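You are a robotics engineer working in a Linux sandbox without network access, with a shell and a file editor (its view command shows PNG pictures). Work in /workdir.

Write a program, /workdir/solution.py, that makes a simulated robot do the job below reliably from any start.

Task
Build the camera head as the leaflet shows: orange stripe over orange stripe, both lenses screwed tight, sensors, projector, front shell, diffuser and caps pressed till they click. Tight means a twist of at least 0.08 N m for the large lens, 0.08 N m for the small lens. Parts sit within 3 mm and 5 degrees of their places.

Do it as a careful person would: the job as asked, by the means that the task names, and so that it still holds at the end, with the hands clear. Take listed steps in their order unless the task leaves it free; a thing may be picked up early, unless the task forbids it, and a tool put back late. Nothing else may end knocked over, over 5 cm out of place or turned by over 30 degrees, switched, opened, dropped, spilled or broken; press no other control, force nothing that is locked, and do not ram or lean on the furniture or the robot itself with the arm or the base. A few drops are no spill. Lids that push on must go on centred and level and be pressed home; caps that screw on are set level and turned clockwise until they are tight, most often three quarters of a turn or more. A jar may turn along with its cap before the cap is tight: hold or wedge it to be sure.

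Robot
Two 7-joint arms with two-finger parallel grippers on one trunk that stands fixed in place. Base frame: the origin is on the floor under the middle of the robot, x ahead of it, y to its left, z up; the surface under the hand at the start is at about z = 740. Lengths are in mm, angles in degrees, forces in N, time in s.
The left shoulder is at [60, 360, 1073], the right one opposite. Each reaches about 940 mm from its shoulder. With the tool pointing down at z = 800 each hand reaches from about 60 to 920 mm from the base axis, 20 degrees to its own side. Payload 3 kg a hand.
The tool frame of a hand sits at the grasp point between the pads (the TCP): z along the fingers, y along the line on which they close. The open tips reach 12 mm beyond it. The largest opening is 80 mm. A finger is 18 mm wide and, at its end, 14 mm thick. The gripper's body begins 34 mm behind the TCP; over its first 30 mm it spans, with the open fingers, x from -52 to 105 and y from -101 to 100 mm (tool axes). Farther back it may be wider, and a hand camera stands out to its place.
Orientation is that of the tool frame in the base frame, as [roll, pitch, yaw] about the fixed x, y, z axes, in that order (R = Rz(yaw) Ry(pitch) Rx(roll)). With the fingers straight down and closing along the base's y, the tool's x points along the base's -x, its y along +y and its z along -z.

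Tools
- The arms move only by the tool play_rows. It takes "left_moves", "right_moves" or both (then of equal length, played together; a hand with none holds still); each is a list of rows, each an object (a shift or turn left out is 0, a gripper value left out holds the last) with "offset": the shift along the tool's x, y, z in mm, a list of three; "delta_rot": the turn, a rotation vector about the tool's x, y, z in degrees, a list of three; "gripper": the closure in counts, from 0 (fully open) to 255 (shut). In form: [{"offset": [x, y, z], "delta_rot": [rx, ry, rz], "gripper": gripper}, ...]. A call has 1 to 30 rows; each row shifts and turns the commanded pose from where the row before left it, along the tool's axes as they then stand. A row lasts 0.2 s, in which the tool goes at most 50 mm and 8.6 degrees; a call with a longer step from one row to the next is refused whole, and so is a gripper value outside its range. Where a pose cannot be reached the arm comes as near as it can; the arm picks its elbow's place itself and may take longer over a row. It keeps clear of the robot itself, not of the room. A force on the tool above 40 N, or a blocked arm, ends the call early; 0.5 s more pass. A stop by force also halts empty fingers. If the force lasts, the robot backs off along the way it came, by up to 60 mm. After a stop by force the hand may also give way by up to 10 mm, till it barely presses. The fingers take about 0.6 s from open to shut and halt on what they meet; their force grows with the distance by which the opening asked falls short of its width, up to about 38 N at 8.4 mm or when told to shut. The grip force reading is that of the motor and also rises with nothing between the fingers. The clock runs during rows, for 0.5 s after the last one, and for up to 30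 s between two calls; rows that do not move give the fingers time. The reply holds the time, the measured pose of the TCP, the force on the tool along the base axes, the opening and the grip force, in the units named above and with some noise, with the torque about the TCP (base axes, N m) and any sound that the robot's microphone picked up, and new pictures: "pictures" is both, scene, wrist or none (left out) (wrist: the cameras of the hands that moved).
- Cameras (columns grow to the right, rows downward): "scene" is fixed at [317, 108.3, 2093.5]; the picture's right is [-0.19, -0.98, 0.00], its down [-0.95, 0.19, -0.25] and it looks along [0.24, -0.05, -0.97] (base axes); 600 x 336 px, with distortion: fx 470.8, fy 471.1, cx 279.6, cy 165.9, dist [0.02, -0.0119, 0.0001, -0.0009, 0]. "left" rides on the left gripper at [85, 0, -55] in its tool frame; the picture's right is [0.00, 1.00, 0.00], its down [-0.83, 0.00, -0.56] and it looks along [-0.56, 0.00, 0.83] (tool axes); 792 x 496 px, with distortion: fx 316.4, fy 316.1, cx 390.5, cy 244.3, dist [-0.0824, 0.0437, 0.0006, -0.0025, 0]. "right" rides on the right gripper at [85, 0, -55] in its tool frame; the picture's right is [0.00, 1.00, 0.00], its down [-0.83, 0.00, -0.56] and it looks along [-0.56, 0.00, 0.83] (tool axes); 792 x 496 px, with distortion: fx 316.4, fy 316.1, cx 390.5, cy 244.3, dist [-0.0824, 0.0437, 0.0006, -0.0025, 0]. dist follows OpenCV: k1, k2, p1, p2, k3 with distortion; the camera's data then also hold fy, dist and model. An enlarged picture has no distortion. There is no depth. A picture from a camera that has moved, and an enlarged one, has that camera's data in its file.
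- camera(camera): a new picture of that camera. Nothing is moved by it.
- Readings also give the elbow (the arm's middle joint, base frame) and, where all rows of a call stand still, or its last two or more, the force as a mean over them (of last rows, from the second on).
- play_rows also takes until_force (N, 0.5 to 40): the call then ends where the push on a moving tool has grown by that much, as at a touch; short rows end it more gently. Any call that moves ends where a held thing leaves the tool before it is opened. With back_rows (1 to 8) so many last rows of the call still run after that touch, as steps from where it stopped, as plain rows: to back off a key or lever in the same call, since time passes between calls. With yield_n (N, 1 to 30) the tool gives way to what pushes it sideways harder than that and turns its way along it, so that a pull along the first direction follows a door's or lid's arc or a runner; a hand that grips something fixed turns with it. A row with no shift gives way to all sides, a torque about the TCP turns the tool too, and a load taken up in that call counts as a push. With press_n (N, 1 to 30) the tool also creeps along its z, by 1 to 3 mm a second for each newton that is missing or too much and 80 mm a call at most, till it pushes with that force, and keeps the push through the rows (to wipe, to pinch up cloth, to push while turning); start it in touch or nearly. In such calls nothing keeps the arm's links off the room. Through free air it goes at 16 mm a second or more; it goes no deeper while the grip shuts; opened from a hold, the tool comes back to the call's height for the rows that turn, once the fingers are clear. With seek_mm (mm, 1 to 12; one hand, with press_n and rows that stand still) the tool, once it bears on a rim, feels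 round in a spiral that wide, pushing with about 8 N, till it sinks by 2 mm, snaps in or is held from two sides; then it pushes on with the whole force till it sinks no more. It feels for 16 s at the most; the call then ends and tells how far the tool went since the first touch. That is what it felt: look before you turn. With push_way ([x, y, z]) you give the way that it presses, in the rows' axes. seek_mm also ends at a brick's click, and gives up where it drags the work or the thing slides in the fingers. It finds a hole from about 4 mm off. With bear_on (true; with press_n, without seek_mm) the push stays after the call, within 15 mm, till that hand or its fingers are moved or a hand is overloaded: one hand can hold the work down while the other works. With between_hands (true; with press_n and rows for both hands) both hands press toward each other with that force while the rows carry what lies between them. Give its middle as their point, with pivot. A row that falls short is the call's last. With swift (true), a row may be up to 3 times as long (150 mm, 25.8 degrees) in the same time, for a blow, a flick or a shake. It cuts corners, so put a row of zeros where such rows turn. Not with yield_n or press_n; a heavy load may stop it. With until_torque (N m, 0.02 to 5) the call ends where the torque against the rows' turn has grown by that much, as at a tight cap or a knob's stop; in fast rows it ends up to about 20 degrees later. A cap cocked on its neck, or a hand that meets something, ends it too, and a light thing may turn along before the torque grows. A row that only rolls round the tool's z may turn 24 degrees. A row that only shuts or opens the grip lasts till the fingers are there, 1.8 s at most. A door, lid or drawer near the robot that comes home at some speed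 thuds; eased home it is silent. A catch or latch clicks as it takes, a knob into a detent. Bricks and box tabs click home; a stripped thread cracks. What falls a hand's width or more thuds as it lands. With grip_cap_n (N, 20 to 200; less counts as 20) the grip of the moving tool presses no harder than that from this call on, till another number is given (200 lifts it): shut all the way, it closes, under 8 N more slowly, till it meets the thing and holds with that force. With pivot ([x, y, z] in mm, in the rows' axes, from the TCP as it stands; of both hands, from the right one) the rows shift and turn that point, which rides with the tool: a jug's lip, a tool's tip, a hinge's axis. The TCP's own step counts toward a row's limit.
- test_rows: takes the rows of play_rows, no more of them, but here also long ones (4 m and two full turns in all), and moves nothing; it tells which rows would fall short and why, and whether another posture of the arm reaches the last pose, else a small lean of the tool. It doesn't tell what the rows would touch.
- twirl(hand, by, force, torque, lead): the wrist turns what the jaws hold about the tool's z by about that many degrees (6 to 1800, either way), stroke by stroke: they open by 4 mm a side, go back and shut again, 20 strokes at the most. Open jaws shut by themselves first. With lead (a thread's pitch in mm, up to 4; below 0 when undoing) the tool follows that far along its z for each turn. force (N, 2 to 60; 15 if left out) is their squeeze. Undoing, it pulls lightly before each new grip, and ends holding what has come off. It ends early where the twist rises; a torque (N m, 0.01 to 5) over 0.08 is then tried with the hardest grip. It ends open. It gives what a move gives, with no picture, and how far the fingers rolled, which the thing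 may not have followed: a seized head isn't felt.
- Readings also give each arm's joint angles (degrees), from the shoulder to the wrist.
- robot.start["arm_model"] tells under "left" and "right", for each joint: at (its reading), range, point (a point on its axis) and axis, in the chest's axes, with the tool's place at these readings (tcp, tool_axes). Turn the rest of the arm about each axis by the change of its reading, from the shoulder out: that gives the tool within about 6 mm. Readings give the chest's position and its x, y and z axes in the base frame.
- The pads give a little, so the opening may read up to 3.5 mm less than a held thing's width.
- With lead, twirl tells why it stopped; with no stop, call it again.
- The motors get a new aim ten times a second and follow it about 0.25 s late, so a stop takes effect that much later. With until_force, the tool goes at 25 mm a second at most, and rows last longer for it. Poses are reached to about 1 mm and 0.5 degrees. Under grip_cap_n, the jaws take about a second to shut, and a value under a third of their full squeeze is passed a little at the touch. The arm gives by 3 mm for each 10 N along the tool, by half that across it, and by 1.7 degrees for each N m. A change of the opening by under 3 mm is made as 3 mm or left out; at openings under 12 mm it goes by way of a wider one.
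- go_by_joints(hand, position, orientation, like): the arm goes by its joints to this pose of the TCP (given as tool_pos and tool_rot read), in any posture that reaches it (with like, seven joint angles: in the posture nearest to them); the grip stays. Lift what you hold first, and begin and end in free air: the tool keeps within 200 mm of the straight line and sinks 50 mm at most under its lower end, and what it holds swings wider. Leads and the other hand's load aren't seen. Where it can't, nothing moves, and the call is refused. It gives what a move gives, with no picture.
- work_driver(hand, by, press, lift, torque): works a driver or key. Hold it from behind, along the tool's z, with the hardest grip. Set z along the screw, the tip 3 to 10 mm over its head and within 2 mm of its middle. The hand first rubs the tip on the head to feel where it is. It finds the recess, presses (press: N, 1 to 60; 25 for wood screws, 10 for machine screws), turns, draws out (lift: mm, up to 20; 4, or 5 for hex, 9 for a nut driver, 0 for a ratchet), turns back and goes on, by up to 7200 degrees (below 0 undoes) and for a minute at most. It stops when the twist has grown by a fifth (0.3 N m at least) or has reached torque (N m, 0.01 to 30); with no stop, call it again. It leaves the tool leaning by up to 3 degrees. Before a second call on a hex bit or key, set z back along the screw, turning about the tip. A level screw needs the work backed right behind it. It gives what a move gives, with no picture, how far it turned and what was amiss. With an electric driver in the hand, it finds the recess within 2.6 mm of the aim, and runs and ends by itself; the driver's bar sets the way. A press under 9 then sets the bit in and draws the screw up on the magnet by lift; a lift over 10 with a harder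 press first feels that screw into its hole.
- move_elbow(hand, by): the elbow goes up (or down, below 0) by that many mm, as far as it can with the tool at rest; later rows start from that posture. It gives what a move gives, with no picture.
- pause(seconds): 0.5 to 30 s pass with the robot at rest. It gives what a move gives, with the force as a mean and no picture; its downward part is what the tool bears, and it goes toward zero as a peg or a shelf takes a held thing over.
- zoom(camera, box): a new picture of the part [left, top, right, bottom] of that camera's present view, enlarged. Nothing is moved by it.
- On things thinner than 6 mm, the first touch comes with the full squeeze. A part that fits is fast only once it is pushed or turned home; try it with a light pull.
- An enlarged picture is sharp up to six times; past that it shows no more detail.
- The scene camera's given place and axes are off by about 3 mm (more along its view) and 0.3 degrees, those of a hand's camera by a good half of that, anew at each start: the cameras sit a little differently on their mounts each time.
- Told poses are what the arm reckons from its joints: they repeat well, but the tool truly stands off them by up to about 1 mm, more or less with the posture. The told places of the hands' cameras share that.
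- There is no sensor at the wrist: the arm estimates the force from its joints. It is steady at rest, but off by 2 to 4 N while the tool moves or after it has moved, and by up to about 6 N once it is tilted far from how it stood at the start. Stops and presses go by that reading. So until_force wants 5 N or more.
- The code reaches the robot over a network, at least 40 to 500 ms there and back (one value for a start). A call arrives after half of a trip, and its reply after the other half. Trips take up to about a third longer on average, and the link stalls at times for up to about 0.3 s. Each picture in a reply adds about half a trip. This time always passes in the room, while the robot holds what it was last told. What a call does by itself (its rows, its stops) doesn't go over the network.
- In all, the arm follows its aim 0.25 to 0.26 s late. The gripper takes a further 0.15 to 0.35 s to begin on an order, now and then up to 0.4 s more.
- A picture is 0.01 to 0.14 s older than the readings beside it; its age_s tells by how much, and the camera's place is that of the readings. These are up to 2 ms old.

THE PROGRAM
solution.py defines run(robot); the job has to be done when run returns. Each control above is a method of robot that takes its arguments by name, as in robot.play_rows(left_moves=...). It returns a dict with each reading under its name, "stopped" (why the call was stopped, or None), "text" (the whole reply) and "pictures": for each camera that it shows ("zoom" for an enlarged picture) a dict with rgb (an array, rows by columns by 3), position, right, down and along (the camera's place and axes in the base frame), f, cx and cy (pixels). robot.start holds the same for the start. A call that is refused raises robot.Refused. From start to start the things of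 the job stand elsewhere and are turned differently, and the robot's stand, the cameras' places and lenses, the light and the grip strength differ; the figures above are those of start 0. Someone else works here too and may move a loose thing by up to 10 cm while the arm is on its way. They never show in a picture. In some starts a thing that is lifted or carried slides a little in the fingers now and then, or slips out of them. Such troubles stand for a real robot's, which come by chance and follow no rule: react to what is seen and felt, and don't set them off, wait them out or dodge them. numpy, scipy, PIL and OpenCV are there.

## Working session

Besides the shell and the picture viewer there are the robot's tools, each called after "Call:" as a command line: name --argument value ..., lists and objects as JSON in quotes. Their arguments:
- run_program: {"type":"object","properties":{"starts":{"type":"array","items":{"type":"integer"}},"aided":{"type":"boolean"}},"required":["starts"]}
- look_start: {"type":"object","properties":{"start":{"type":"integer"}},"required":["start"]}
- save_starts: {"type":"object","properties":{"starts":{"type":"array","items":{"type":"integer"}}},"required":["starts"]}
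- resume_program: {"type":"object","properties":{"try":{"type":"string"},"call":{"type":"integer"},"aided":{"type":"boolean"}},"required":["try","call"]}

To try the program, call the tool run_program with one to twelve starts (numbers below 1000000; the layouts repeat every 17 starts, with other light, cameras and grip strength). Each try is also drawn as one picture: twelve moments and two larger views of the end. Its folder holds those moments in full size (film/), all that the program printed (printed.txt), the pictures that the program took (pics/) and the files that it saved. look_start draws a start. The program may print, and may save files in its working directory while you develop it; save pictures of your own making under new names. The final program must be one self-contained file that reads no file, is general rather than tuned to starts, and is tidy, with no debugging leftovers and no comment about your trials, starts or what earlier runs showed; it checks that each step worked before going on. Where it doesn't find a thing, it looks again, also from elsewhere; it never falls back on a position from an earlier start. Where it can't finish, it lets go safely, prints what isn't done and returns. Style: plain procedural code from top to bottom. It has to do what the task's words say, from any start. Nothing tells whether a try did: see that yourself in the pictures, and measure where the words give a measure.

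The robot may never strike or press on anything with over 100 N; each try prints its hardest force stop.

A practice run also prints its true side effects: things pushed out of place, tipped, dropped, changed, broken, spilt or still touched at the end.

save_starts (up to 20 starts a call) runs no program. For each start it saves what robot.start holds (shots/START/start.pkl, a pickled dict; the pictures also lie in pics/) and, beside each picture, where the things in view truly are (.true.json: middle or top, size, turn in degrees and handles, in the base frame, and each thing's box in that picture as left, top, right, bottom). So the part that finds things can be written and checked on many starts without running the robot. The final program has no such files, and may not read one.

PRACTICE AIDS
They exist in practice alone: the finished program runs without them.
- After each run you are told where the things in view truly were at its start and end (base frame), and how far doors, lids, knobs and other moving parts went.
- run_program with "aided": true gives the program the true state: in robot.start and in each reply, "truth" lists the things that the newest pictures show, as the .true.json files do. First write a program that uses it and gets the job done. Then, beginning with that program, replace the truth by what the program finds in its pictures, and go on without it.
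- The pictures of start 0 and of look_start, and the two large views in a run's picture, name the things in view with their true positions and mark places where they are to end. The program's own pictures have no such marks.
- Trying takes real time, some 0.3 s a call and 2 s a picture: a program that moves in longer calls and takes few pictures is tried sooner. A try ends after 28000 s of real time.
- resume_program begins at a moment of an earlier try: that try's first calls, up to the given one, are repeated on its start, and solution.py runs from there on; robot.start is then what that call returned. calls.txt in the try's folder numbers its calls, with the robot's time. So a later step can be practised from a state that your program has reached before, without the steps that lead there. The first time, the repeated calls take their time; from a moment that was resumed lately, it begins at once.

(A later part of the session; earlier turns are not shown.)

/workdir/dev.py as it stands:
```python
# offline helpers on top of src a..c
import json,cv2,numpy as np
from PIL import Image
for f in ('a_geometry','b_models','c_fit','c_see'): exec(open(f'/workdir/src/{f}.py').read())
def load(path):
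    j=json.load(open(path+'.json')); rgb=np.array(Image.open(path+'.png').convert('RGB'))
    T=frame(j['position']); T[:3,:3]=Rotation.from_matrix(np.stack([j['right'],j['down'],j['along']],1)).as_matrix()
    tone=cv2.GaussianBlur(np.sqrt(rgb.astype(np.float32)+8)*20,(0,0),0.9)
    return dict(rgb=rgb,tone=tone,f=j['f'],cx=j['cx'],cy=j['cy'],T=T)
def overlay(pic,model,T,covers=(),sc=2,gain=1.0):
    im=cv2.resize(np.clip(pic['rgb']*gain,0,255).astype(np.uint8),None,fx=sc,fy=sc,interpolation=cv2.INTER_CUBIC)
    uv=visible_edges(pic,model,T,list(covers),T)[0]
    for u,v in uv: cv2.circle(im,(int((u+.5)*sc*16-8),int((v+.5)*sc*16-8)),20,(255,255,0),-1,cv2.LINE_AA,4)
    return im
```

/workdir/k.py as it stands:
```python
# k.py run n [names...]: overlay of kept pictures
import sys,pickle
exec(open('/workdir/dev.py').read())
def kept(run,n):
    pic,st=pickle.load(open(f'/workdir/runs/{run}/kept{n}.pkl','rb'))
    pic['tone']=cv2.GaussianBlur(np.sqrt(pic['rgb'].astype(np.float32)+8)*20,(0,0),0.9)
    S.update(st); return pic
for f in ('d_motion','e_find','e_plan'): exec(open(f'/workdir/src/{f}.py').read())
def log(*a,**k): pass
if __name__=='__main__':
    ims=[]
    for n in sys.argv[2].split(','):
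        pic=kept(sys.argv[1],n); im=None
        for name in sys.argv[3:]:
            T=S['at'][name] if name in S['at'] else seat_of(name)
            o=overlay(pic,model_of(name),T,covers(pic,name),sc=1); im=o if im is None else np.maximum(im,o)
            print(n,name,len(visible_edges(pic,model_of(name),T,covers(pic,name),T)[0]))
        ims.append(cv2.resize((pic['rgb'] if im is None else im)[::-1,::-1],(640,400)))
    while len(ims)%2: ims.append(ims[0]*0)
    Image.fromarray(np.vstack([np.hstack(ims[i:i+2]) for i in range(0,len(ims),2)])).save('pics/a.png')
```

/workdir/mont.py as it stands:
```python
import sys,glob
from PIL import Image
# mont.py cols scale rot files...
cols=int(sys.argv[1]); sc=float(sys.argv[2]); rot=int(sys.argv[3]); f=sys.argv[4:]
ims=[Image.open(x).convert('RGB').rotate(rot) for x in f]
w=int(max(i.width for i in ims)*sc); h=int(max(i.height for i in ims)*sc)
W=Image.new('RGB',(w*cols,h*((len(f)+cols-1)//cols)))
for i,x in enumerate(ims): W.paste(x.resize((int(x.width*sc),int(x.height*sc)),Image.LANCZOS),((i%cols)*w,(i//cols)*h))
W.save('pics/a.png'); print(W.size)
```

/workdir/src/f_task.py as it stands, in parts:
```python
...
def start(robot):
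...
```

```bash
cd /workdir && for r in runs/025_*; do echo "== $r"; grep -E "SLID" $r/log.txt | cut -c1-120; done
```

```text
== runs/025_start119
91 SLID heat block [-0.1 0 1.4 0 0.3 0] False
210 SLID depth sensor [-0.1 0 3.5 0.1 -1.3 -0.1] False
395 SLID first bumper [4.5 0 5.8 0 -2.2 0.1] False
404 SLID first bumper [-3.7 0.1 4.8 -0.1 -0.1 0.1] False
473 SLID second bumper [-2.8 0.1 1.5 0 1.9 -0.1] True
599 SLID small lens [1.8 0 -2.7 0 -4.9 0] True
672 SLID small lens [-3.2 0 2.3 0 4 0] True
725 SLID small lens [0.1 0.1 8.1 -0.1 0 0] False
== runs/025_start120
385 SLID first bumper [1.1 0 -0.4 0 -1.1 0] True
392 SLID first bumper [-1.7 0 0.6 0 2.2 0] False
450 SLID second bumper [-5.6 0 2.6 -0.2 7 0.1] True
472 SLID second bumper [-1.4 0 1.1 0.1 -0.7 0] False
483 SLID second bumper [1.1 0 -0.7 0 0.7 0] False
== runs/025_start121
373 SLID first bumper [-5.5 0.1 2.8 0.3 6.9 -0.2] True
378 SLID first bumper [-2.4 0 0.7 0.1 3.2 0] False
440 SLID second bumper [-3.3 0 1.8 0.3 -1.8 -0.1] True
450 SLID second bumper [-1.5 0.1 -0.5 0.3 10.3 -0.2] False
463 SLID second bumper [1 0 1 0.1 -9.8 0] False
476 SLID second bumper [-1.3 0.2 -0.7 0.1 9.7 0] False
== runs/025_start123
259 SLID dot projector [-0.1 0 0.9 0 5.6 0] False
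476 SLID first bumper [1.3 -0.2 -0.4 -0.2 -1.3 0.2] True
485 SLID first bumper [-2.2 0 1 0 2.1 0] False
609 SLID second bumper [-2.2 0.1 1 0 2.3 0] False
964 SLID large lens [-2.2 0.1 -3.5 -0.1 -2.9 0] True
977 SLID large lens [0.5 -0.1 -0.3 0 1.9 0] False
1023 SLID large lens [-3 0.1 -3.4 0 -3.2 0] True
1033 SLID large lens [0.5 0 -0.4 0 1.7 0] False
1085 SLID large lens [-2.6 0 -4 0 -1.6 0] True
1092 SLID large lens [3.3 0.1 -1.6 0.1 2.8 0] False
1148 SLID large lens [-2.5 0 -3.4 0 -1.3 0] True
1158 SLID large lens [3.1 0 -1.4 -0.1 1.8 0] False
1214 SLID large lens [-2.5 0 -3.1 0 -1.3 0] True
1231 SLID large lens [2.9 0 -1.3 -0.2 1.3 0] False
1273 SLID large lens [-2.4 0 -3.6 0 -1.4 0] True
1290 SLID large lens [0 0 0.2 0 -1.5 0] False
1342 SLID large lens [-2.1 0 -3.3 -0.1 -1.5 0] True
1360 SLID large lens [-0.6 0 0.2 0 2.6 0] False
1414 SLID large lens [-2.8 0.2 -3.8 0 -1.4 0] True
1429 SLID large lens [0.3 0 0.1 0.1 -1.7 0] False
1437 SLID large lens [0.1 0 0.1 0.1 -1.6 0] False
1475 SLID large lens [-2.5 -0.1 -3.3 0 -1.4 0] True
1494 SLID large lens [0.1 0 0.2 0 -1.4 0] False
== runs/025_start124
58 SLID heat block [1.4 0 -0.4 0 -0.1 0] True
208 SLID colour sensor [0.1 0 3.4 0 -0.8 0] False
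226 SLID colour sensor [0.2 0 1.9 0.2 -0.7 -0.2] False
330 SLID first bumper [-5.5 0.1 2.4 0.2 6.9 -0.1] True
458 SLID first bumper [-2.5 0 0.9 0 -0.5 0] True
496 SLID first bumper [-1.2 0 0.4 0.1 1.7 0] False
516 SLID first bumper [0.1 0 -0.6 0.3 4.5 -0.2] False
546 SLID second bumper [-1.5 0 0.5 -0.1 1.3 0.1] True
602 SLID second bumper [-1.2 0 0.6 -0.1 0.9 0.1] True
610 SLID second bumper [1.5 0 -0.7 -0.1 -0.6 0.1] False
704 SLID small lens [-1.2 0 1.1 0 2.7 0] True
752 SLID small lens [0.6 -0.1 -1.3 0 0.2 0] True
776 SLID small lens [1.3 -0.1 -1.9 0 0.1 0] True
800 SLID small lens [1.1 0.1 -1.9 0 0.2 0] True
824 SLID small lens [-0.6 0 0.6 0 1.6 0] True
847 SLID small lens [-2.6 0 1.6 0 0.1 0] False
1289 SLID diffuser [1 -0.1 -0.8 0 0.2 0] True
== runs/025_start126
267 SLID dot projector [-0.2 0 -0.2 0 3.8 0] True
495 SLID first bumper [-1.2 0.1 0.4 0 2.1 0.1] False
520 SLID first bumper [-0.5 0 -0.3 -0.1 6.4 0.1] False
601 SLID first bumper [-5.8 0.1 2.8 0 7.1 0] True
625 SLID first bumper [3.2 0.1 -0.4 -0.1 -8.4 0] False
637 SLID first bumper [-3.5 0 1 0 8.7 -0.1] False
781 SLID second bumper [-3 0 1.5 -0.1 -0.6 0] True
790 SLID second bumper [3.3 -0.1 -1.8 -0.1 0.5 0] False
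1133 SLID diffuser [1.1 0 -0.9 0 0.2 0] True
1170 SLID diffuser [1.1 -0.1 -1.3 0 0.3 0] True
1214 SLID diffuser [1.3 0 -0.9 0 0.3 0] True
1266 SLID diffuser [0.9 0 -1.1 0 0.2 0] True
1289 SLID diffuser [-1 0 0.7 0 -1.6 0] False
== runs/025_start128
162 SLID depth sensor [1 0 -0.8 0 0.2 0] True
372 SLID colour sensor [1 0 4.1 0 4.5 -0.1] False
576 SLID first bumper [-5.8 -0.1 2.7 -0.1 7.1 0] True
606 SLID first bumper [-1 0 0.6 0 -0.4 0.1] False
620 SLID first bumper [0.7 0 -0.5 0 0.5 0] False
741 SLID second bumper [-1.5 0.1 0.5 0.2 1.4 -0.2] True
748 SLID second bumper [4 0 4.1 -0.1 6.4 0.1] False
759 SLID second bumper [0.3 0 4.7 0 -6.2 0.1] False
769 SLID second bumper [-0.8 0 5.8 -0.1 -4.5 0.1] False
825 SLID second bumper [-5.1 0 3 0.2 7.8 -0.1] True
853 SLID second bumper [3.6 0 -0.8 0.1 -8.1 -0.1] False
882 SLID small lens [-3.6 -0.1 2.5 0 3.3 0] True
1230 SLID diffuser [0.9 -0.1 -0.9 0 0.4 0] True
== runs/025_start129
60 SLID small lens [1.8 -0.1 0 0 -0.2 -0.2] True
212 SLID depth sensor [0 0 2.6 0 -0.9 0] False
481 SLID second bumper [-6.1 0 2.5 -0.4 7.5 0.2] True
505 SLID second bumper [2.9 0.1 -0.3 -0.1 -8.1 0] False
628 SLID small lens [0.7 0 -1.6 0 5.8 0.1] True
839 SLID small lens [4.6 0.1 4.6 0 10.6 0] True
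848 SLID small lens [-3.5 0 -3.3 0 8.1 0] False
== runs/025_start130
388 SLID first bumper [-5.7 -0.2 3.1 0 7.1 0] False
634 SLID second bumper [0.7 0.1 -0.6 0 2.2 0] False
687 SLID second bumper [0.8 0.1 -0.4 0 0.1 0] False
706 SLID second bumper [-1.1 0.2 1 0.2 1.2 -0.2] True
1064 SLID diffuser [1.5 0 -1.3 0 0.1 0] True
1168 SLID diffuser [0.9 0 -0.9 0 0.2 0] True
== runs/025_start132
430 SLID first bumper [-4.2 0 1.9 -0.1 6.4 0] True
438 SLID first bumper [-2.4 0 0.7 0 3.7 0] False
454 SLID first bumper [1.1 0.1 0.1 0 -3.6 0] False
467 SLID first bumper [-1.4 0 0.1 0 3.8 0] False
480 SLID first bumper [2.3 0 -0.5 0 -3.5 0] False
586 SLID second bumper [-0.8 0 0.3 0 1.1 0] False
== runs/025_start133
350 SLID first bumper [-1.1 0 0.6 -0.1 1.1 0.1] True
385 SLID second bumper [-4.6 0 2.3 -0.2 6.1 0.2] True
393 SLID second bumper [-0.8 0 0.4 -0.2 1.1 0.1] False
407 SLID second bumper [2.9 0 -0.3 -0.1 -7.7 0] False
726 SLID diffuser [0.9 0 -0.9 0 0.3 0] True
747 SLID diffuser [-2 0 1.5 0 -2.4 0] False
== runs/025_start135
212 SLID dot projector [1 0 -0.7 0 0 0] True
403 SLID first bumper [-3 0 1.3 -0.3 4.6 0.2] True
411 SLID first bumper [2.6 0 -0.9 -0.1 -4.4 0] False
```

```bash
cd /workdir && python3 mont.py 2 0.8 180 runs/025_start121/pics/{239,256,279,285,297,308}_zoom.png
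```

```text
Traceback (most recent call last):
  File "/workdir/mont.py", line 5, in <module>
    ims=[Image.open(x).convert('RGB').rotate(rot) for x in f]
         ~~~~~~~~~~^^^
FileNotFoundError: [Errno 2] No such file or directory: 'runs/025_start121/pics/239_zoom.png'
```

View /workdir/pics/a.png

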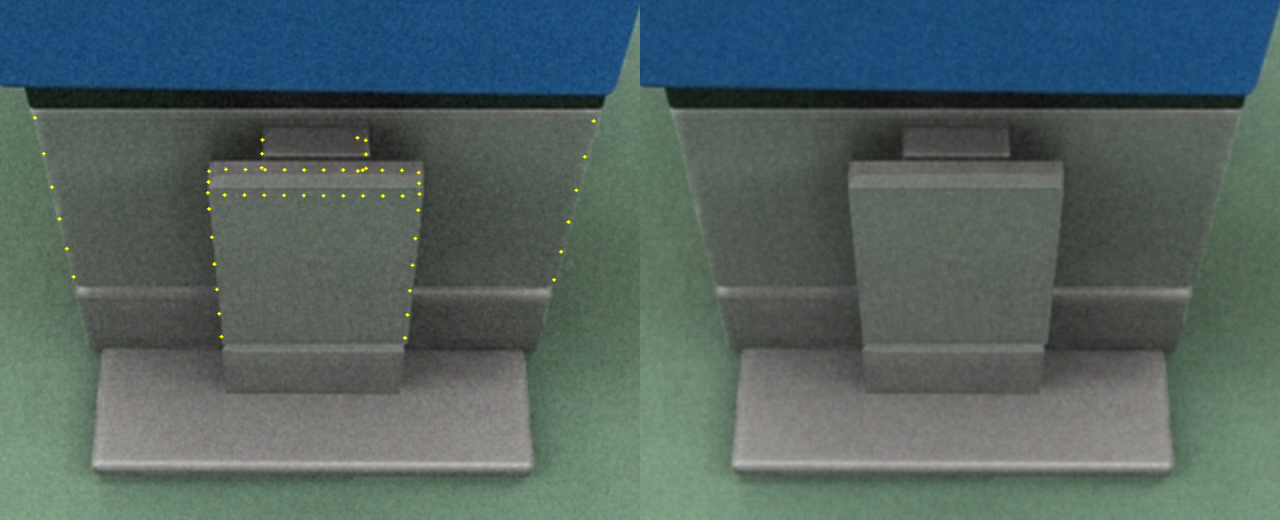

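```bash
cd /workdir && ls runs/025_start121/pics/*.png | sed 's/.*\///' | tr '\n' ' '; cat runs/025_start121/pics/003_zoom.json | head -c 900; head -12 runs/025_start121/calls.txt | cut -c1-160
```

```text
000_left.png 000_right.png 000_scene.png 003_zoom.png 006_zoom.png 009_zoom.png 012_zoom.png 016_zoom.png 019_zoom.png 023_zoom.png 028_zoom.png 032_zoom.png 036_zoom.png 041_zoom.png 047_zoom.png 051_zoom.png 057_zoom.png 061_zoom.png 065_zoom.png 068_zoom.png 072_zoom.png 074_zoom.png 075_zoom.png 082_zoom.png 086_zoom.png 090_zoom.png 093_zoom.png 097_zoom.png 099_zoom.png 101_zoom.png 108_zoom.png 112_zoom.png 115_zoom.png 119_zoom.png 122_zoom.png 124_zoom.png 125_zoom.png 139_zoom.png 143_zoom.png 146_zoom.png 149_zoom.png 153_zoom.png 155_zoom.png 156_zoom.png 168_zoom.png 172_zoom.png 175_zoom.png 178_zoom.png 182_zoom.png 184_zoom.png 185_zoom.png 198_zoom.png 207_zoom.png 210_zoom.png 213_zoom.png 217_zoom.png 219_zoom.png 220_zoom.png 232_zoom.png 237_zoom.png 240_zoom.png 243_zoom.png 248_zoom.png 250_zoom.png 252_zoom.png 266_zoom.png 269_zoom.png 272_zoom.png 275_zoom.png 279_zoom.png 288_zoom.png 291_zoom.png 294_zoom.png 297_zoom.png 299_zoom.png 300_zoom.png 309_zoom.png 312_zoom.png 316_zoom.png 319_zoom.png 322_zoom.png 324_zoom.png 325_zoom.png 338_zoom.png 349_zoom.png 363_zoom.png 365_zoom.png 389_zoom.png 391_zoom.png 394_zoom.png 399_zoom.png 402_zoom.png 406_zoom.png 411_zoom.png 415_zoom.png 419_zoom.png 424_zoom.png 428_zoom.png 432_zoom.png 437_zoom.png 441_zoom.png 445_zoom.png 450_zoom.png 454_zoom.png 458_zoom.png {"position": [295.7, 440.4, 1026.0], "right": [-0.0016, 1.0, 0.0007], "down": [0.8282, 0.001, 0.5604], "along": [0.5604, 0.0014, -0.8282], "f": 517.6, "cx": 394.1, "cy": 70.4, "age_s": 0.023}1 2.6 s play_rows
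2 3.9 s play_rows
3 4.0 s zoom
4 5.6 s play_rows
5 5.7 s zoom
6 8.3 s play_rows
7 9.6 s play_rows
8 9.7 s zoom
9 11.2 s play_rows
10 11.4 s zoom
11 12.6 s play_rows
12 16.4 s play_rows
```

```bash
cd /workdir && cat > zt.py <<'E'
# zt.py run t1 t2 ... -> zoom picture files nearest these times
import sys,glob
def zooms(run):
    d=f'/workdir/runs/{run}'
    ts=[float(l.split()[1]) for l in open(d+'/calls.txt') if 'zoom' in l]
    fs=sorted(glob.glob(d+'/pics/*_zoom.png'),key=lambda f:int(f.split('/')[-1].split('_')[0]))
    return list(zip(ts[len(ts)-len(fs):],fs))
if __name__=='__main__':
    z=zooms(sys.argv[1])
    print(*[min(z,key=lambda p:abs(p[0]-float(t)))[1] for t in sys.argv[2:]])
E
python3 mont.py 2 0.8 180 $(python3 zt.py 025_start121 373.4 401.8 440.4 449.9 463.6 476.1)
```

```text
(1266, 1194)
```

View /workdir/pics/a.png

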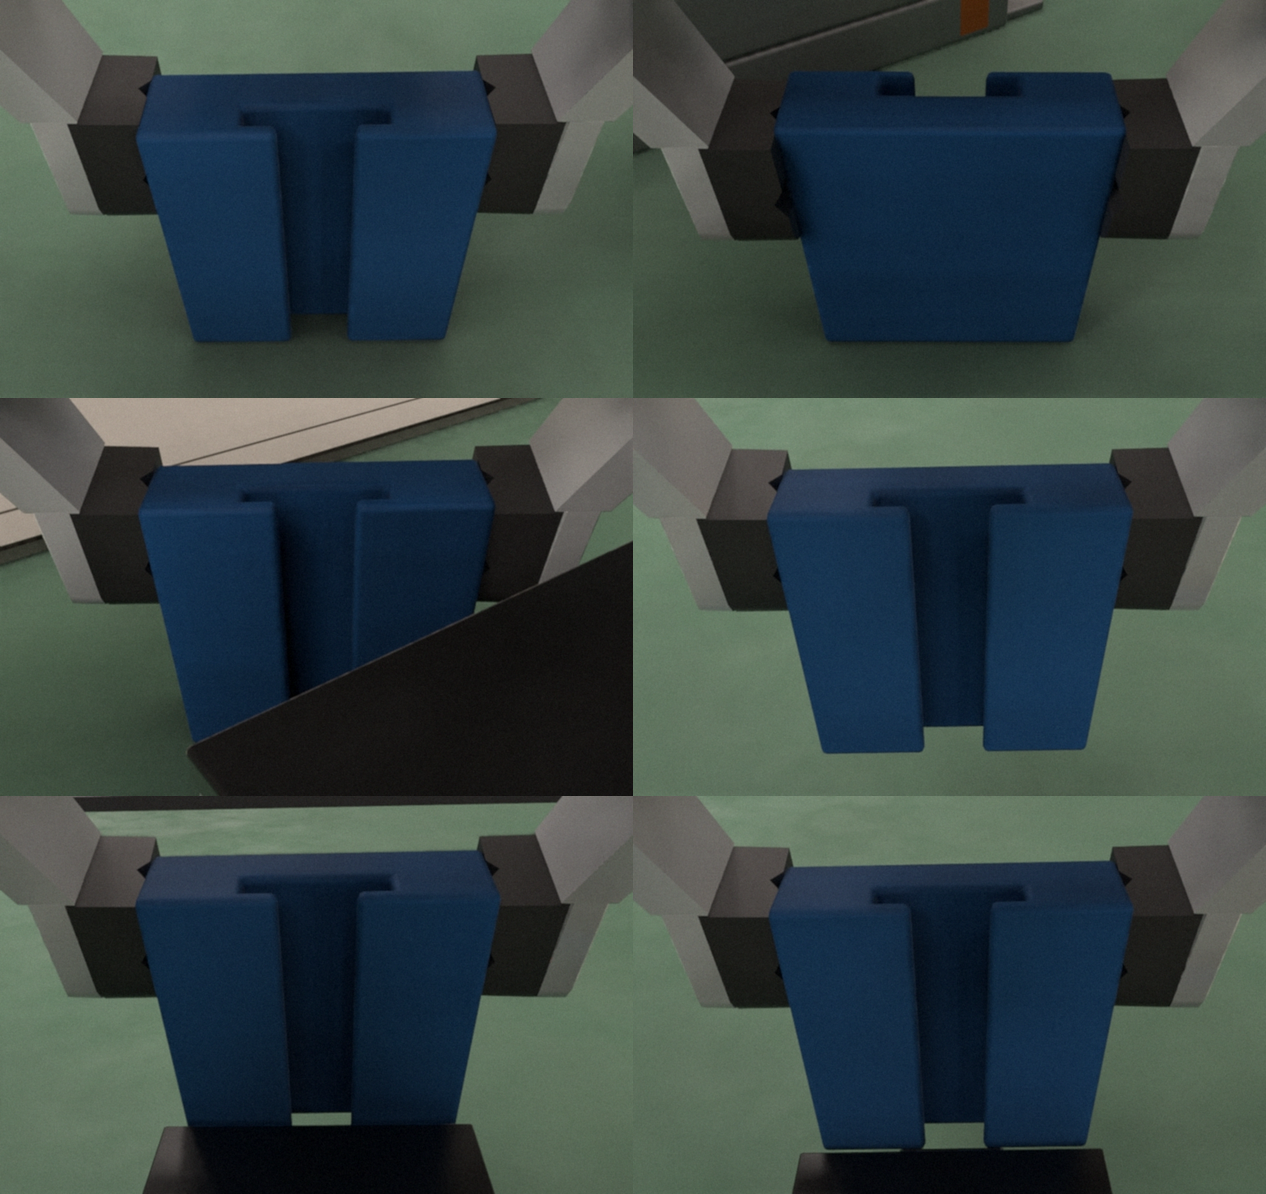

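```bash
cd /workdir && for r in runs/025_*; do echo -n "${r#runs/025_start}: "; awk '/=====/{if(n)printf "%s%d/%d ",substr(n,1,4),g,t; n=$3 $4; if($3=="small"||$3=="large")n=substr($3,1,1) $4; g=0;t=0} / touch /{t++} / gripped /{g++} END{printf "%s%d/%d\n",substr(n,1,4),g,t}' $r/log.txt; done; echo; sed -n '/===== small lens/,$p' runs/025_start129/log.txt | cut -c1-200 | grep -v "at grip True" | head -70
```

```text
119: heat1/1 circ1/1 dept2/4 dotp1/1 colo1/1 fron1/1 firs2/1 seco1/6 slen3/1 llen1/1 diff1/3 lcap1/1 scap1/1
120: heat1/1 circ1/1 dept3/4 dotp1/1 colo2/4 fron1/1 firs1/1 seco3/16 slen1/1 llen1/1 diff1/1 lcap1/1 scap1/1
121: heat1/1 circ1/1 dept1/1 dotp1/1 colo2/4 fron1/1 firs2/1 seco1/9
123: heat1/1 circ2/1 dept2/4 dotp3/4 colo2/1 fron1/1 firs1/3 seco3/5 slen1/1 llen10/1
124: heat1/1 circ1/1 dept1/1 dotp1/1 colo2/4 fron1/1 firs3/19 seco3/1 slen7/1 llen2/1 diff4/1 lcap1/1 scap1/1
126: heat1/1 circ1/1 dept3/4 dotp2/1 colo2/4 fron1/1 firs3/36 seco1/3 slen1/1 llen1/1 diff4/4 lcap1/1 scap1/1
128: heat1/1 circ1/1 dept2/4 dotp2/4 colo3/4 fron2/1 firs2/16 seco3/4 slen2/1 llen1/1 diff1/2 lcap1/1 scap1/1
129: heat3/1 circ1/1 dept1/1 dotp2/1 colo2/4 fron1/1 firs1/1 seco1/4 slen2/0
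130: heat1/1 circ1/1 dept2/4 dotp2/4 colo1/1 fron1/1 firs3/34 seco2/21 slen1/1 llen1/1 diff3/1 lcap1/1 scap1/1
132: heat1/1 circ1/1 dept2/4 dotp1/2 colo3/4 fron1/1 firs2/16 seco1/4 slen1/1
133: heat1/1 circ1/1 dept2/4 dotp1/1 colo1/1 fron2/1 firs1/1 seco1/4 slen1/1 llen1/1 diff1/4 lcap1/1 scap1/1
135: heat1/1 circ1/1 dept2/4 dotp2/1 colo2/4 fron1/1 firs1/1 seco2/20 slen1/1 llen1/1 diff2/1 lcap1/1 scap1/1

520 ===== small lens [16 45 20 88 -18 51 -53] [-6 -31 -9 165 -6 46 -9]
520 plan small lens True 62.3 right (-180, 55)
531 inspect small lens 0.51 (575.3 46.4 752.0 y-144.9 lean90) [0 1.5 0] #4
569 found small lens 0.58 (569.7 51.1 752.0 y-138.9 lean90) 6
569 plan small lens True 61.8 right (180, 55)
578 inspect small lens 0.52 (575.0 47.2 752.0 y-145.4 lean90) [0 6.4 0] #5
612 found small lens 0.58 (543.8 35.4 752.0 y16.2 lean90) 5
612 plan small lens False 7.9 left (180, 90)
620 inspect small lens 0.64 (541.3 29.1 752.0 y21.5 lean90) [0 -5.3 0] #6
628 gripped 22.9 31.6
628 in hand 0.74 [0.74 -1.58 5.75]
628 SLID small lens [0.7 0 -1.6 0 5.8 0.1] True
630 set down small lens (509.6 -10.8 752.0 y46.2 lean90)
633 stopped stopped in row 7 (left hand): the held thing left the tool; the commanded pose is now the measured one
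633 DROPPED small lens 0.0 (520.4 -0.0 783.3 y-133.5) (556.2 34.0 778.7 y-158.7)
643 found small lens 0.69 (522.3 8.3 740.0 y-0.0) 1
643 plan small lens True 15.5 left (0, 0)
648 inspect small lens 0.55 (525.3 6.7 740.0 y-0.0) [2.9 -1.7 0] #7
656 found small lens 0.68 (521.2 7.2 740.0 y-0.0) 2
656 plan small lens True 15.5 left (0, 0)
660 inspect small lens 0.54 (521.1 6.2 740.0 y-0.0) [-0.1 -1 0] #8
676 found small lens 0.63 (521.1 6.2 740.0 y-0.0) 3
676 plan small lens True 15.0 right (0, 0)
681 inspect small lens 0.42 (521.1 6.2 740.0 y-0.0) [0 0 0] #9
714 found small lens 0.62 (524.2 13.0 740.0 y-0.0) 5
714 plan small lens True 15.5 left (0, 0)
720 inspect small lens 0.54 (521.3 6.6 740.0 y-0.0) [-2.9 -6.5 0] #10
744 found small lens 0.6 (521.6 6.5 740.0 y0.0) 4
744 plan small lens True 15.5 left (0, 0)
749 inspect small lens 0.52 (521.0 6.1 740.0 y0.0) [-0.6 -0.3 0] #11
773 found small lens 0.62 (520.9 6.3 740.0 y-0.0) 4
773 plan small lens True 15.5 left (0, 0)
779 inspect small lens 0.54 (521.0 6.3 740.0 y-0.0) [0.1 -0.1 0] #12
803 found small lens 0.61 (521.0 6.2 740.0 y-0.0) 4
803 plan small lens True 15.5 left (0, 0)
808 inspect small lens 0.54 (521.3 5.8 740.0 y-0.0) [0.3 -0.4 0] #13
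813 found small lens 0.69 (521.3 7.0 740.0 y-0.0) 1
813 plan small lens True 15.5 left (0, 0)
818 inspect small lens 0.51 (521.4 6.1 740.0 y-0.0) [0.1 -1 0] #14
825 found small lens 0.69 (521.3 7.4 740.0 y-0.0) 2
825 plan small lens True 15.5 left (0, 0)
830 inspect small lens 0.55 (521.2 6.2 740.0 y-0.0) [-0.1 -1.2 0] #15
839 gripped 22.9 30.6
839 in hand 0.63 [4.57 4.64 10.62] #16
839 SLID small lens [4.6 0.1 4.6 0 10.6 0] True
845 inspect back shell 0.92 (663.1 62.2 740.0 y-96.0) [0.1 0.1 0]
848 seat 0.97 [0.11 0.01 0.16 0.04]
848 in hand 0.63 [-3.51 -3.33 8.08] #17
848 SLID small lens [-3.5 0 -3.3 0 8.1 0] False
850 set down small lens (560.0 40.0 740.0 y-46.0)
854 in hand 0.48 [0.19 4.95 11.83] #18
862 plan small lens True 20.0 right (75, 0)
872 inspect small lens 0.18 (557.2 46.5 740.0 y-46.0) [-6.6 2.5 0] #19
905 found small lens 0.61 (567.7 29.0 740.0 y0.0) 4
905 plan small lens True 19.9 left (0, 0)
910 inspect small lens 0.53 (567.7 28.0 740.0 y0.0) [0 -1 0] #20
926 found small lens 0.66 (568.2 29.5 740.0 y-0.0) 3
926 plan small lens True 15.0 right (0, 0)
931 inspect small lens 0.42 (567.7 28.7 740.0 y-0.0) [-0.5 -0.8 0] #21
965 found small lens 0.64 (569.4 35.6 740.0 y-0.0) 5
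965 plan small lens True 19.9 left (0, 0)
970 inspect small lens 0.53 (567.4 29.2 740.0 y-0.0) [-2 -6.4 0] #22
```

```bash
cd /workdir && python3 k.py 025_start129 4,5,6,7,9,16 && sed -n '/===== small lens/,/===== large/p' runs/025_start124/log.txt | cut -c1-150 | grep -E "inspect small|found|DROPP|set down|plan|NOT" | head -40
```

```text
624 plan small lens True 61.8 right (-180, 55)
631 inspect small lens 0.75 (618.8 -324.2 752.0 y-12.6 lean90) [0 3.4 0]
631 plan small lens True 63.4 right (-180, 55)
639 inspect small lens 0.57 (616.2 -329.6 752.0 y-8.6 lean90) [0 -5.9 0] #2
645 NOT THERE small lens (636.8 -333.1 759.9 y171.3 lean145) (636.5 -332.7 760.5 y171.4 lean145)
663 found small lens 0.66 (653.9 -333.4 752.0 y163.2 lean90) 3
663 plan small lens True 58.3 right (180, 55)
668 inspect small lens 0.74 (618.7 -323.9 752.0 y-12.6 lean90) [0 1.1 0]
668 plan small lens False 9.0 right (-180, 90)
675 inspect small lens 0.53 (615.8 -331.1 752.0 y-8.2 lean90) [0 -7.7 0] #4
690 found small lens 0.66 (653.9 -333.3 752.0 y163.6 lean90) 3
690 plan small lens True 58.2 right (-180, 55)
695 inspect small lens 0.6 (656.4 -329.4 752.0 y163.0 lean90) [0 -4.4 0] #5
705 set down small lens (540.0 -60.0 740.0 y17.6)
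718 set down small lens (520.0 -0.0 740.0 y31.3)
722 set down small lens None
739 plan small lens True 56.6 right (-180, 55)
743 inspect small lens 0.56 (656.1 -322.5 752.0 y167.9 lean90) [0 -6.5 0] #6
753 set down small lens None
764 plan small lens True 56.5 right (-180, 55)
768 inspect small lens 0.93 (656.7 -323.7 752.0 y168.6 lean90) [0 1.1 0]
778 set down small lens None
787 plan small lens True 56.5 right (-180, 55)
791 inspect small lens 0.92 (658.5 -324.5 752.0 y168.9 lean90) [0 0.5 0]
802 set down small lens None
812 plan small lens True 56.4 right (-180, 55)
816 inspect small lens 0.9 (659.3 -325.3 752.0 y168.6 lean90) [0 0.6 0]
826 set down small lens (540.0 -120.0 740.0 y18.1)
843 set down small lens (560.0 40.0 740.0 y15.5)
854 plan small lens True 16.2 right (180, 0)
860 inspect small lens 0.92 (559.2 40.4 740.0 y15.5) [-0.6 0.6 0]
869 DROPPED small lens 0.0 (559.2 40.5 788.4 y-164.4) (559.4 40.6 763.3 y-164.5)
884 found small lens 0.88 (559.5 41.1 740.0 y0.0) 1
884 plan small lens True 16.2 left (0, 0)
889 inspect small lens 0.91 (559.7 41.1 740.0 y0.0) [0.2 0.1 0]
```

View /workdir/pics/a.png

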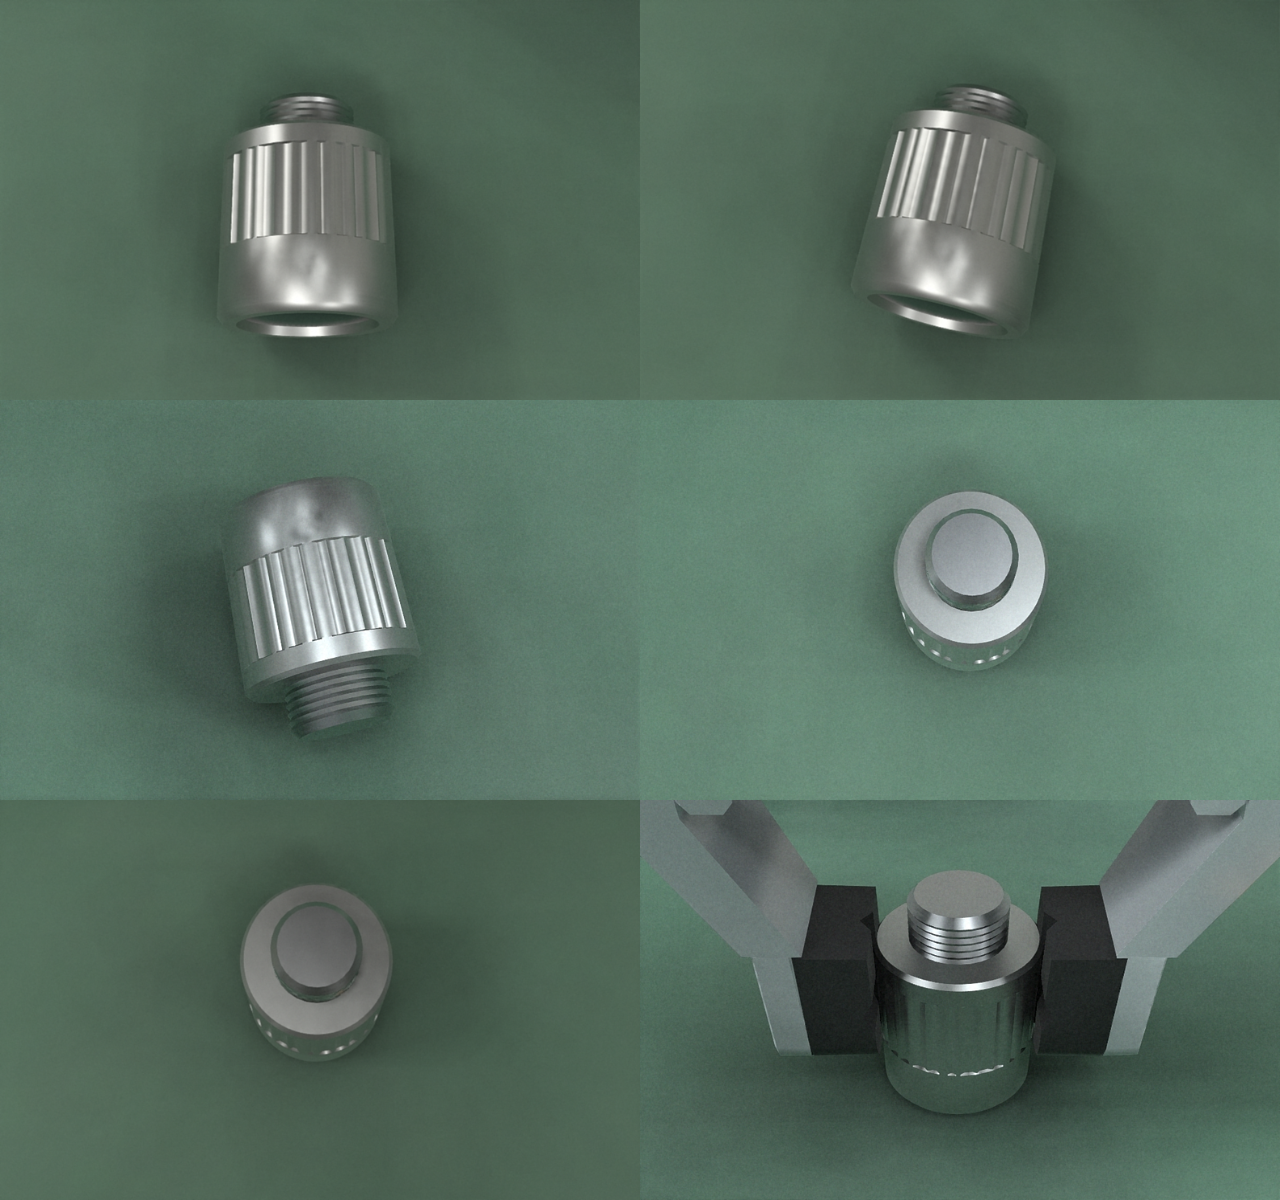

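```bash
cd /workdir && for n in 119 123 126 132 133 135; do echo "== $n"; grep -E "twirl|seated (small|large) lens" runs/025_start$n/log.txt | sed -E 's/\(([0-9.]+) (-?[0-9.]+) /(/' | cut -c1-330 | head -7; done
```

```text
== 119
782 twirl (817.8 y-87.7) ['fingers rolled: 800.0', 'strokes: 6']
831 twirl (816.1 y-130.6) ['fingers rolled: 632.0', 'strokes: 6', 'stopped: the twist at the wrist rose to the torque asked for']
844 twirl (815.7 y-148.7) ['fingers rolled: 2.0', 'strokes: 2', 'stopped: the twist at the wrist rose to the torque asked for']
848 seated small lens 0.91 0.84 0.23 (740.0 y-7.7)
932 twirl (813.7 y-88.1) ['fingers rolled: 800.0', 'strokes: 6']
985 twirl (813.8 y-124.7) ['fingers rolled: 617.0', 'strokes: 6', 'stopped: the twist at the wrist rose to the torque asked for']
998 twirl (813.8 y-135.3) ['fingers rolled: 2.0', 'strokes: 2', 'stopped: the twist at the wrist rose to the torque asked for']
== 123
729 twirl (809.8 y1.4) ['fingers rolled: 800.0', 'strokes: 6']
780 twirl (808.4 y-32.0) ['fingers rolled: 623.0', 'strokes: 6', 'stopped: the twist at the wrist rose to the torque asked for']
794 twirl (808.5 y-55.7) ['fingers rolled: 17.0', 'strokes: 2', 'stopped: the twist at the wrist rose to the torque asked for']
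798 seated small lens 0.66 0.88 0.99 (740.0 y-98.8)
880 twirl (814.4 y0.8) ['fingers rolled: 800.0', 'strokes: 6']
934 twirl (813.3 y-37.8) ['fingers rolled: 603.0', 'strokes: 6', 'stopped: the twist at the wrist rose to the torque asked for']
949 twirl (813.3 y-56.9) ['fingers rolled: 17.0', 'strokes: 2', 'stopped: the twist at the wrist rose to the torque asked for']
== 126
899 twirl (810.5 y34.0) ['fingers rolled: 800.0', 'strokes: 6']
949 twirl (808.8 y-7.8) ['fingers rolled: 616.0', 'strokes: 6', 'stopped: the twist at the wrist rose to the torque asked for']
961 twirl (808.8 y-22.7) ['fingers rolled: 2.0', 'strokes: 2', 'stopped: the twist at the wrist rose to the torque asked for']
965 seated small lens 0.87 0.92 0.13 (740.0 y-75.3)
1048 twirl (813.3 y24.1) ['fingers rolled: 800.0', 'strokes: 6']
1100 twirl (811.8 y-20.1) ['fingers rolled: 622.0', 'strokes: 6', 'stopped: the twist at the wrist rose to the torque asked for']
1113 twirl (811.8 y-40.1) ['fingers rolled: 11.0', 'strokes: 2', 'stopped: the twist at the wrist rose to the torque asked for']
== 132
701 twirl (808.7 y-23.2) ['fingers rolled: 800.0', 'strokes: 6']
751 twirl (807.2 y-59.9) ['fingers rolled: 592.0', 'strokes: 6', 'stopped: the twist at the wrist rose to the torque asked for']
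765 twirl (807.2 y-72.2) ['fingers rolled: 2.0', 'strokes: 2', 'stopped: the twist at the wrist rose to the torque asked for']
769 seated small lens 0.49 0.26 1.53 (740.0 y-123.0) #5
771 seated small lens 0.47 0.28 7.73 (740.0 y-123.0) #6
== 133
496 twirl (808.7 y3.3) ['fingers rolled: 800.0', 'strokes: 6']
546 twirl (807.5 y-28.5) ['fingers rolled: 582.0', 'strokes: 6', 'stopped: the twist at the wrist rose to the torque asked for']
559 twirl (807.6 y-40.8) ['fingers rolled: 2.0', 'strokes: 2', 'stopped: the twist at the wrist rose to the torque asked for']
563 seated small lens 0.82 0.9 0.27 (740.0 y83.3)
643 twirl (812.6 y2.9) ['fingers rolled: 800.0', 'strokes: 6']
695 twirl (810.8 y-35.9) ['fingers rolled: 592.0', 'strokes: 6', 'stopped: the twist at the wrist rose to the torque asked for']
709 twirl (810.8 y-47.9) ['fingers rolled: 8.0', 'strokes: 2', 'stopped: the twist at the wrist rose to the torque asked for']
== 135
651 twirl (808.8 y-80.3) ['fingers rolled: 800.0', 'strokes: 6']
710 twirl (806.3 y58.6) ['fingers rolled: 615.0', 'strokes: 6', 'stopped: the twist at the wrist rose to the torque asked for']
723 twirl (806.4 y46.6) ['fingers rolled: 2.0', 'strokes: 2', 'stopped: the twist at the wrist rose to the torque asked for']
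726 seated small lens 0.72 0.84 0.88 (740.0 y174.7)
804 twirl (812.8 y-85.6) ['fingers rolled: 800.0', 'strokes: 5']
864 twirl (811.4 y52.5) ['fingers rolled: 621.0', 'strokes: 6', 'stopped: the twist at the wrist rose to the torque asked for']
877 twirl (811.4 y37.4) ['fingers rolled: 11.0', 'strokes: 2', 'stopped: the twist at the wrist rose to the torque asked for']
```

```bash
cd /workdir && for r in runs/025_*; do echo -n "${r#runs/025_start}: "; awk '/inspect back shell|^[0-9]+ seated/{for(i=1;i<=NF;i++) if($i ~ /^y-?[0-9]/){y=$i; sub(/\)/,"",y)} if(f){printf "%s ",y; f=0}} /twirl/{if(!f)printf "| %s -> ",y; f=1} END{print ""}' $r/log.txt; done; grep -h -A3 -B1 "twirl" runs/025_start126/calls.txt | head -12 | cut -c1-200; grep -hE "wide" runs/025_start12[34]/log.txt | cut -c1-190 | head -14
```

```text
119: | y-7.3 -> y-7.7 | y-7.7 -> y-11.4 
120: | y4.5 -> y-0.5 | y-0.4 -> y-6.2 
121: 
123: | y-98.1 -> y-98.8 | y-98.6 -> y-98.6 
124: | y-102.5 -> y-102.5 | y-115.9 -> y-115.9 
126: | y-65.3 -> y-75.3 | y-75.1 -> y-75.1 
128: | y84.0 -> y79.3 | y79.0 -> y77.6 
129: 
130: | y-94.4 -> y-103.5 | y-103.4 -> y-103.4 
132: | y-123.0 -> y-123.0 
133: | y84.2 -> y83.3 | y83.3 -> y81.3 
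135: | y-179.4 -> y174.7 | y174.7 -> y174.7 
527 846.5 s play_rows
528 899.3 s twirl
529 948.6 s twirl
530 961.1 s twirl
531 962.0 s play_rows
532 963.2 s play_rows
533 965.2 s play_rows
--
551 994.4 s play_rows
552 1048.1 s twirl
553 1099.6 s twirl
554 1113.2 s twirl
585 wide right [-0.8 -0.4 -5.4 0 -0.1 0.2] 457 44 (521.2 -81.8 789.2 y119.7) [-106.3, -35.9, 140.5, 125.7, 43.8, 33.0, -118.3] chest axes: [[1.0, 0.0, 0.0004], [0.0, 1.0, -0.0001], [-0.0004,
586 wide right [-0.9 -1.1 -5.2 0.2 0 -0.2] 457 44 (521.2 -81.8 789.2 y119.7) [-106.3, -36.0, 140.6, 125.6, 43.9, 32.7, -118.7] chest axes: [[1.0, 0.0, 0.0006], [0.0, 1.0, -0.0001], [-0.0006,
590 wide right [1.5 1.7 11 -0.3 0.3 0] 451 44 (521.7 -80.5 859.4 y119.9) [-99.6, -29.5, 132.3, 127.8, 36.5, 37.3, -113.8] chest axes: [[1.0, 0.0, 0.0], [0.0, 1.0, 0.0], [0.0, 0.0, 1.0]]
716 wide right [18.3 11.7 -20 -8.8 -4.6 7.1] 402 120 (532.5 -62.4 792.5 y-162.4 lean128) [-54.2, -98.7, 111.7, 132.5, 132.2, 35.7, -208.6] chest axes: [[1.0, 0.0, 0.0], [0.0, 1.0, 0.0], [0.0
717 wide right [18.1 10.5 -20.1 -8.8 -4.6 7.1] 402 120 (532.5 -62.4 792.5 y-162.4 lean128) [-54.1, -98.6, 111.7, 132.4, 131.9, 35.5, -208.3] chest axes: [[1.0, 0.0, 0.0], [0.0, 1.0, 0.0], [0
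720 wide right [42.1 58 -55.5 -17.4 -4.6 14.4] 421 128 (513.3 -4.1 792.5 y-148.7 lean128) [-51.9, -98.4, 106.7, 135.4, 128.4, 40.1, -208.5] chest axes: [[1.0, 0.0, 0.0001], [0.0, 1.0, 0.0001
721 wide right [40.6 55.3 -54 -17.1 -4.6 14.1] 421 128 (513.3 -4.1 792.5 y-148.7 lean128) [-51.6, -98.5, 106.9, 135.3, 128.9, 40.1, -208.9] chest axes: [[1.0, 0.0, 0.0], [0.0, 1.0, 0.0], [0.
840 wide right [-0.5 0.2 -0.7 -2.3 -1 1.3] 382 126 (532.8 -122.3 791.1 y-161.9 lean127) [-134.2, -27.2, 164.0, 133.9, -163.9, 31.2, 1.5] chest axes: [[1.0, 0.0, 0.0], [0.0, 1.0, 0.0], [0.0, 
842 wide right [-0.4 0.2 -0.6 -2.3 -0.9 1.3] 382 126 (532.8 -122.3 791.1 y-161.9 lean127) [-134.1, -27.2, 163.9, 133.9, -163.9, 31.2, 1.5] chest axes: [[1.0, 0.0, 0.0], [0.0, 1.0, 0.0], [0.0
```

```bash
cd /workdir && for r in runs/02[1-5]_*; do [ -f $r/log.txt ] && grep -H -B40 "DROPPED" $r/log.txt | grep -E "gripped|DROPPED|stopped" | grep -B2 DROPPED | sed 's/runs\///; s/\/log.txt//' | cut -c1-150; done; python3 - <<'E'
import pickle,numpy as np
s=pickle.load(open('/workdir/shots/0/start.pkl','rb'))
for h in ('left','right'):
    m=s['arm_model'][h]
    for k in ('at','range','point','axis','tcp'): print(h,k,np.round(m[k],2).tolist())
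E
```

```text
025_start123-102 gripped 35.5 37.0
025_start123-106 stopped stopped in row 7 (right hand): the held thing left the tool; the commanded pose is now the measured one
025_start123:106 DROPPED circuit board 0.0 (517.4 53.1 823.3 y34.3) (504.4 164.4 779.9 y8.9)
025_start124-330 gripped 47.9 30.7
025_start124-403 stopped stopped in row 10 (right hand): the held thing left the tool; the commanded pose is now the measured one
025_start124:403 DROPPED first bumper 39.6 (539.6 -41.8 809.0 y77.7) (652.5 -38.3 847.0 y77.7)
--
025_start124-577 gripped 47.5 30.6
025_start124-582 stopped stopped in row 11 (right hand): the held thing left the tool; the commanded pose is now the measured one
025_start124:582 DROPPED second bumper 0.0 (584.7 -89.3 862.0 y19.8) (537.8 -38.2 803.3 y-40.0)
--
025_start124-868 gripped 23.0 31.1
025_start124-869 stopped stopped in row 4 (right hand): the held thing left the tool; the commanded pose is now the measured one
025_start124:869 DROPPED small lens 0.0 (559.2 40.5 788.4 y-164.4) (559.4 40.6 763.3 y-164.5)
025_start129-93 gripped 29.3 30.6
025_start129-96 stopped stopped in row 8 (left hand): the held thing left the tool; the commanded pose is now the measured one
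025_start129:96 DROPPED heat block 0.0 (675.9 358.5 814.9 y12.5) (660.3 473.2 782.7 y19.6)
--
025_start129-628 gripped 22.9 31.6
025_start129-633 stopped stopped in row 7 (left hand): the held thing left the tool; the commanded pose is now the measured one
025_start129:633 DROPPED small lens 0.0 (520.4 -0.0 783.3 y-133.5) (556.2 34.0 778.7 y-158.7)
left at [6.51, -4.49, 4.01, 132.2, 0.42, 52.37, 10.34]
left range [[-164.0, 164.0], [-99.0, 99.0], [-164.0, 164.0], [6.0, 174.0], [-164.0, 164.0], [-33.0, 179.0], [-209.0, 119.0]]
left point [[60.0, 360.0, 0.0], [60.0, 360.0, 0.0], [35.4, 362.8, 315.0], [116.3, 347.8, 321.5], [464.7, 284.1, 151.8], [464.7, 284.1, 151.8], [551.1, 268.4, 44.7]]
left axis [[0.0, 0.0, -1.0], [0.11, 0.99, 0.0], [0.08, -0.01, -1.0], [0.18, 0.98, 0.01], [-0.78, 0.14, 0.61], [0.18, 0.98, -0.0], [0.0, 0.0, 1.0]]
left tcp [551.0, 268.4, -55.3]
right at [6.12, 3.62, 4.92, 123.2, -0.39, 53.18, 11.27]
right range [[-164.0, 164.0], [-99.0, 99.0], [-164.0, 164.0], [6.0, 174.0], [-164.0, 164.0], [-33.0, 179.0], [-209.0, 119.0]]
right point [[60.0, -360.0, 0.0], [60.0, -360.0, 0.0], [79.8, -357.9, 315.4], [160.6, -342.1, 310.2], [510.8, -273.0, 146.1], [510.8, -273.0, 146.1], [597.1, -255.8, 39.2]]
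right axis [[0.0, 0.0, 1.0], [-0.11, 0.99, 0.0], [0.06, 0.01, 1.0], [-0.19, 0.98, 0.01], [0.79, 0.16, -0.6], [-0.2, 0.98, 0.0], [0.0, 0.0, -1.0]]
right tcp [597.1, -255.8, -60.8]
```

```bash
cd /workdir && grep -h "=====" runs/025_*/log.txt | sed -E 's/.*\[(.*)\] \[(.*)\]/\1\n\2/' | python3 -c "
import sys,numpy as np
a=np.array([l.split() for l in sys.stdin],float)
print(np.percentile(a,[0,2,10,50,90,98,100],axis=0).round())
print(a[np.abs(a[:,2])>50][::3].astype(int).tolist())"; grep -c wide runs/025_*/log.txt | sed 's/runs.025_start//; s/.log.txt//' | tr '\n' ' '; grep -h "NOT THERE" -B3 runs/025_start12[139]/log.txt | cut -c1-170; grep -h "route" runs/025_*/log.txt | wc -l
```

```text
[[-144.  -66. -140.   54.  -53.   24. -157.]
 [-115.  -53.  -49.   63.  -43.   34. -133.]
 [ -37.  -36.  -24.   78.  -25.   40.  -66.]
 [   2.  -30.    0.  144.   -6.   46.  -13.]
 [  40.   52.   40.  165.   28.   56.   28.]
 [  57.   59.  125.  165.   49.   63.   64.]
 [ 130.   72.  139.  165.   67.   72.  101.]]
[[-117, -35, 133, 120, 40, 41, -92], [-64, -48, 54, 162, 44, 59, -47], [-139, 52, 122, 161, -49, 64, 22], [-144, 47, 126, 162, -44, 59, 19], [-89, -60, 111, 112, 66, 61, 57], [-104, -61, 109, 104, 64, 66, 26], [-110, -52, 122, 95, 49, 62, -64], [129, 38, -139, 163, 31, 51, -37]]
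119:0 120:0 121:0 123:3 124:6 126:0 128:0 129:0 130:0 132:0 133:0 135:0 49 plan heat block True 67.6 left (90, 22)
64 inspect heat block 0.99 (873.3 241.5 740.0 y116.2) [-0.1 -0.1 1.2]
69 at grip False [0.1 0.04 0.49] #2
69 NOT THERE heat block (874.6 242.9 759.4 y-153.6 lean158) (873.3 241.5 759.5 y-153.8 lean158)
--
43 plan heat block True 10.8 right (-90, 0)
48 inspect heat block 1.0 (534.4 -159.3 740.0 y71.6) [0.1 -0.8 -0.6]
53 at grip False [-0.06 0.02 0.36] #2
53 NOT THERE heat block (534.6 -159.0 757.6 y-18.4) (534.4 -159.3 757.0 y-18.4)
--
1524 plan large lens True 63.3 right (-120, 0)
1532 inspect large lens 0.69 (618.0 -126.2 779.1 y-98.6) [0 -5.5 0]
1537 at grip False [0.07 -0.04 0.25] #32
1537 NOT THERE large lens (618.4 -126.5 806.6 y141.4) (617.9 -126.2 806.1 y141.4)
--
103 plan heat block True 10.2 left (-90, 0)
108 inspect heat block 1.0 (695.9 358.7 740.0 y59.4) [0.4 -1.2 0]
114 at grip False [-0.04 0.01 0.17] #3
114 NOT THERE heat block (695.9 358.7 757.2 y-30.6) (695.9 358.7 757.0 y-30.6)
0
```

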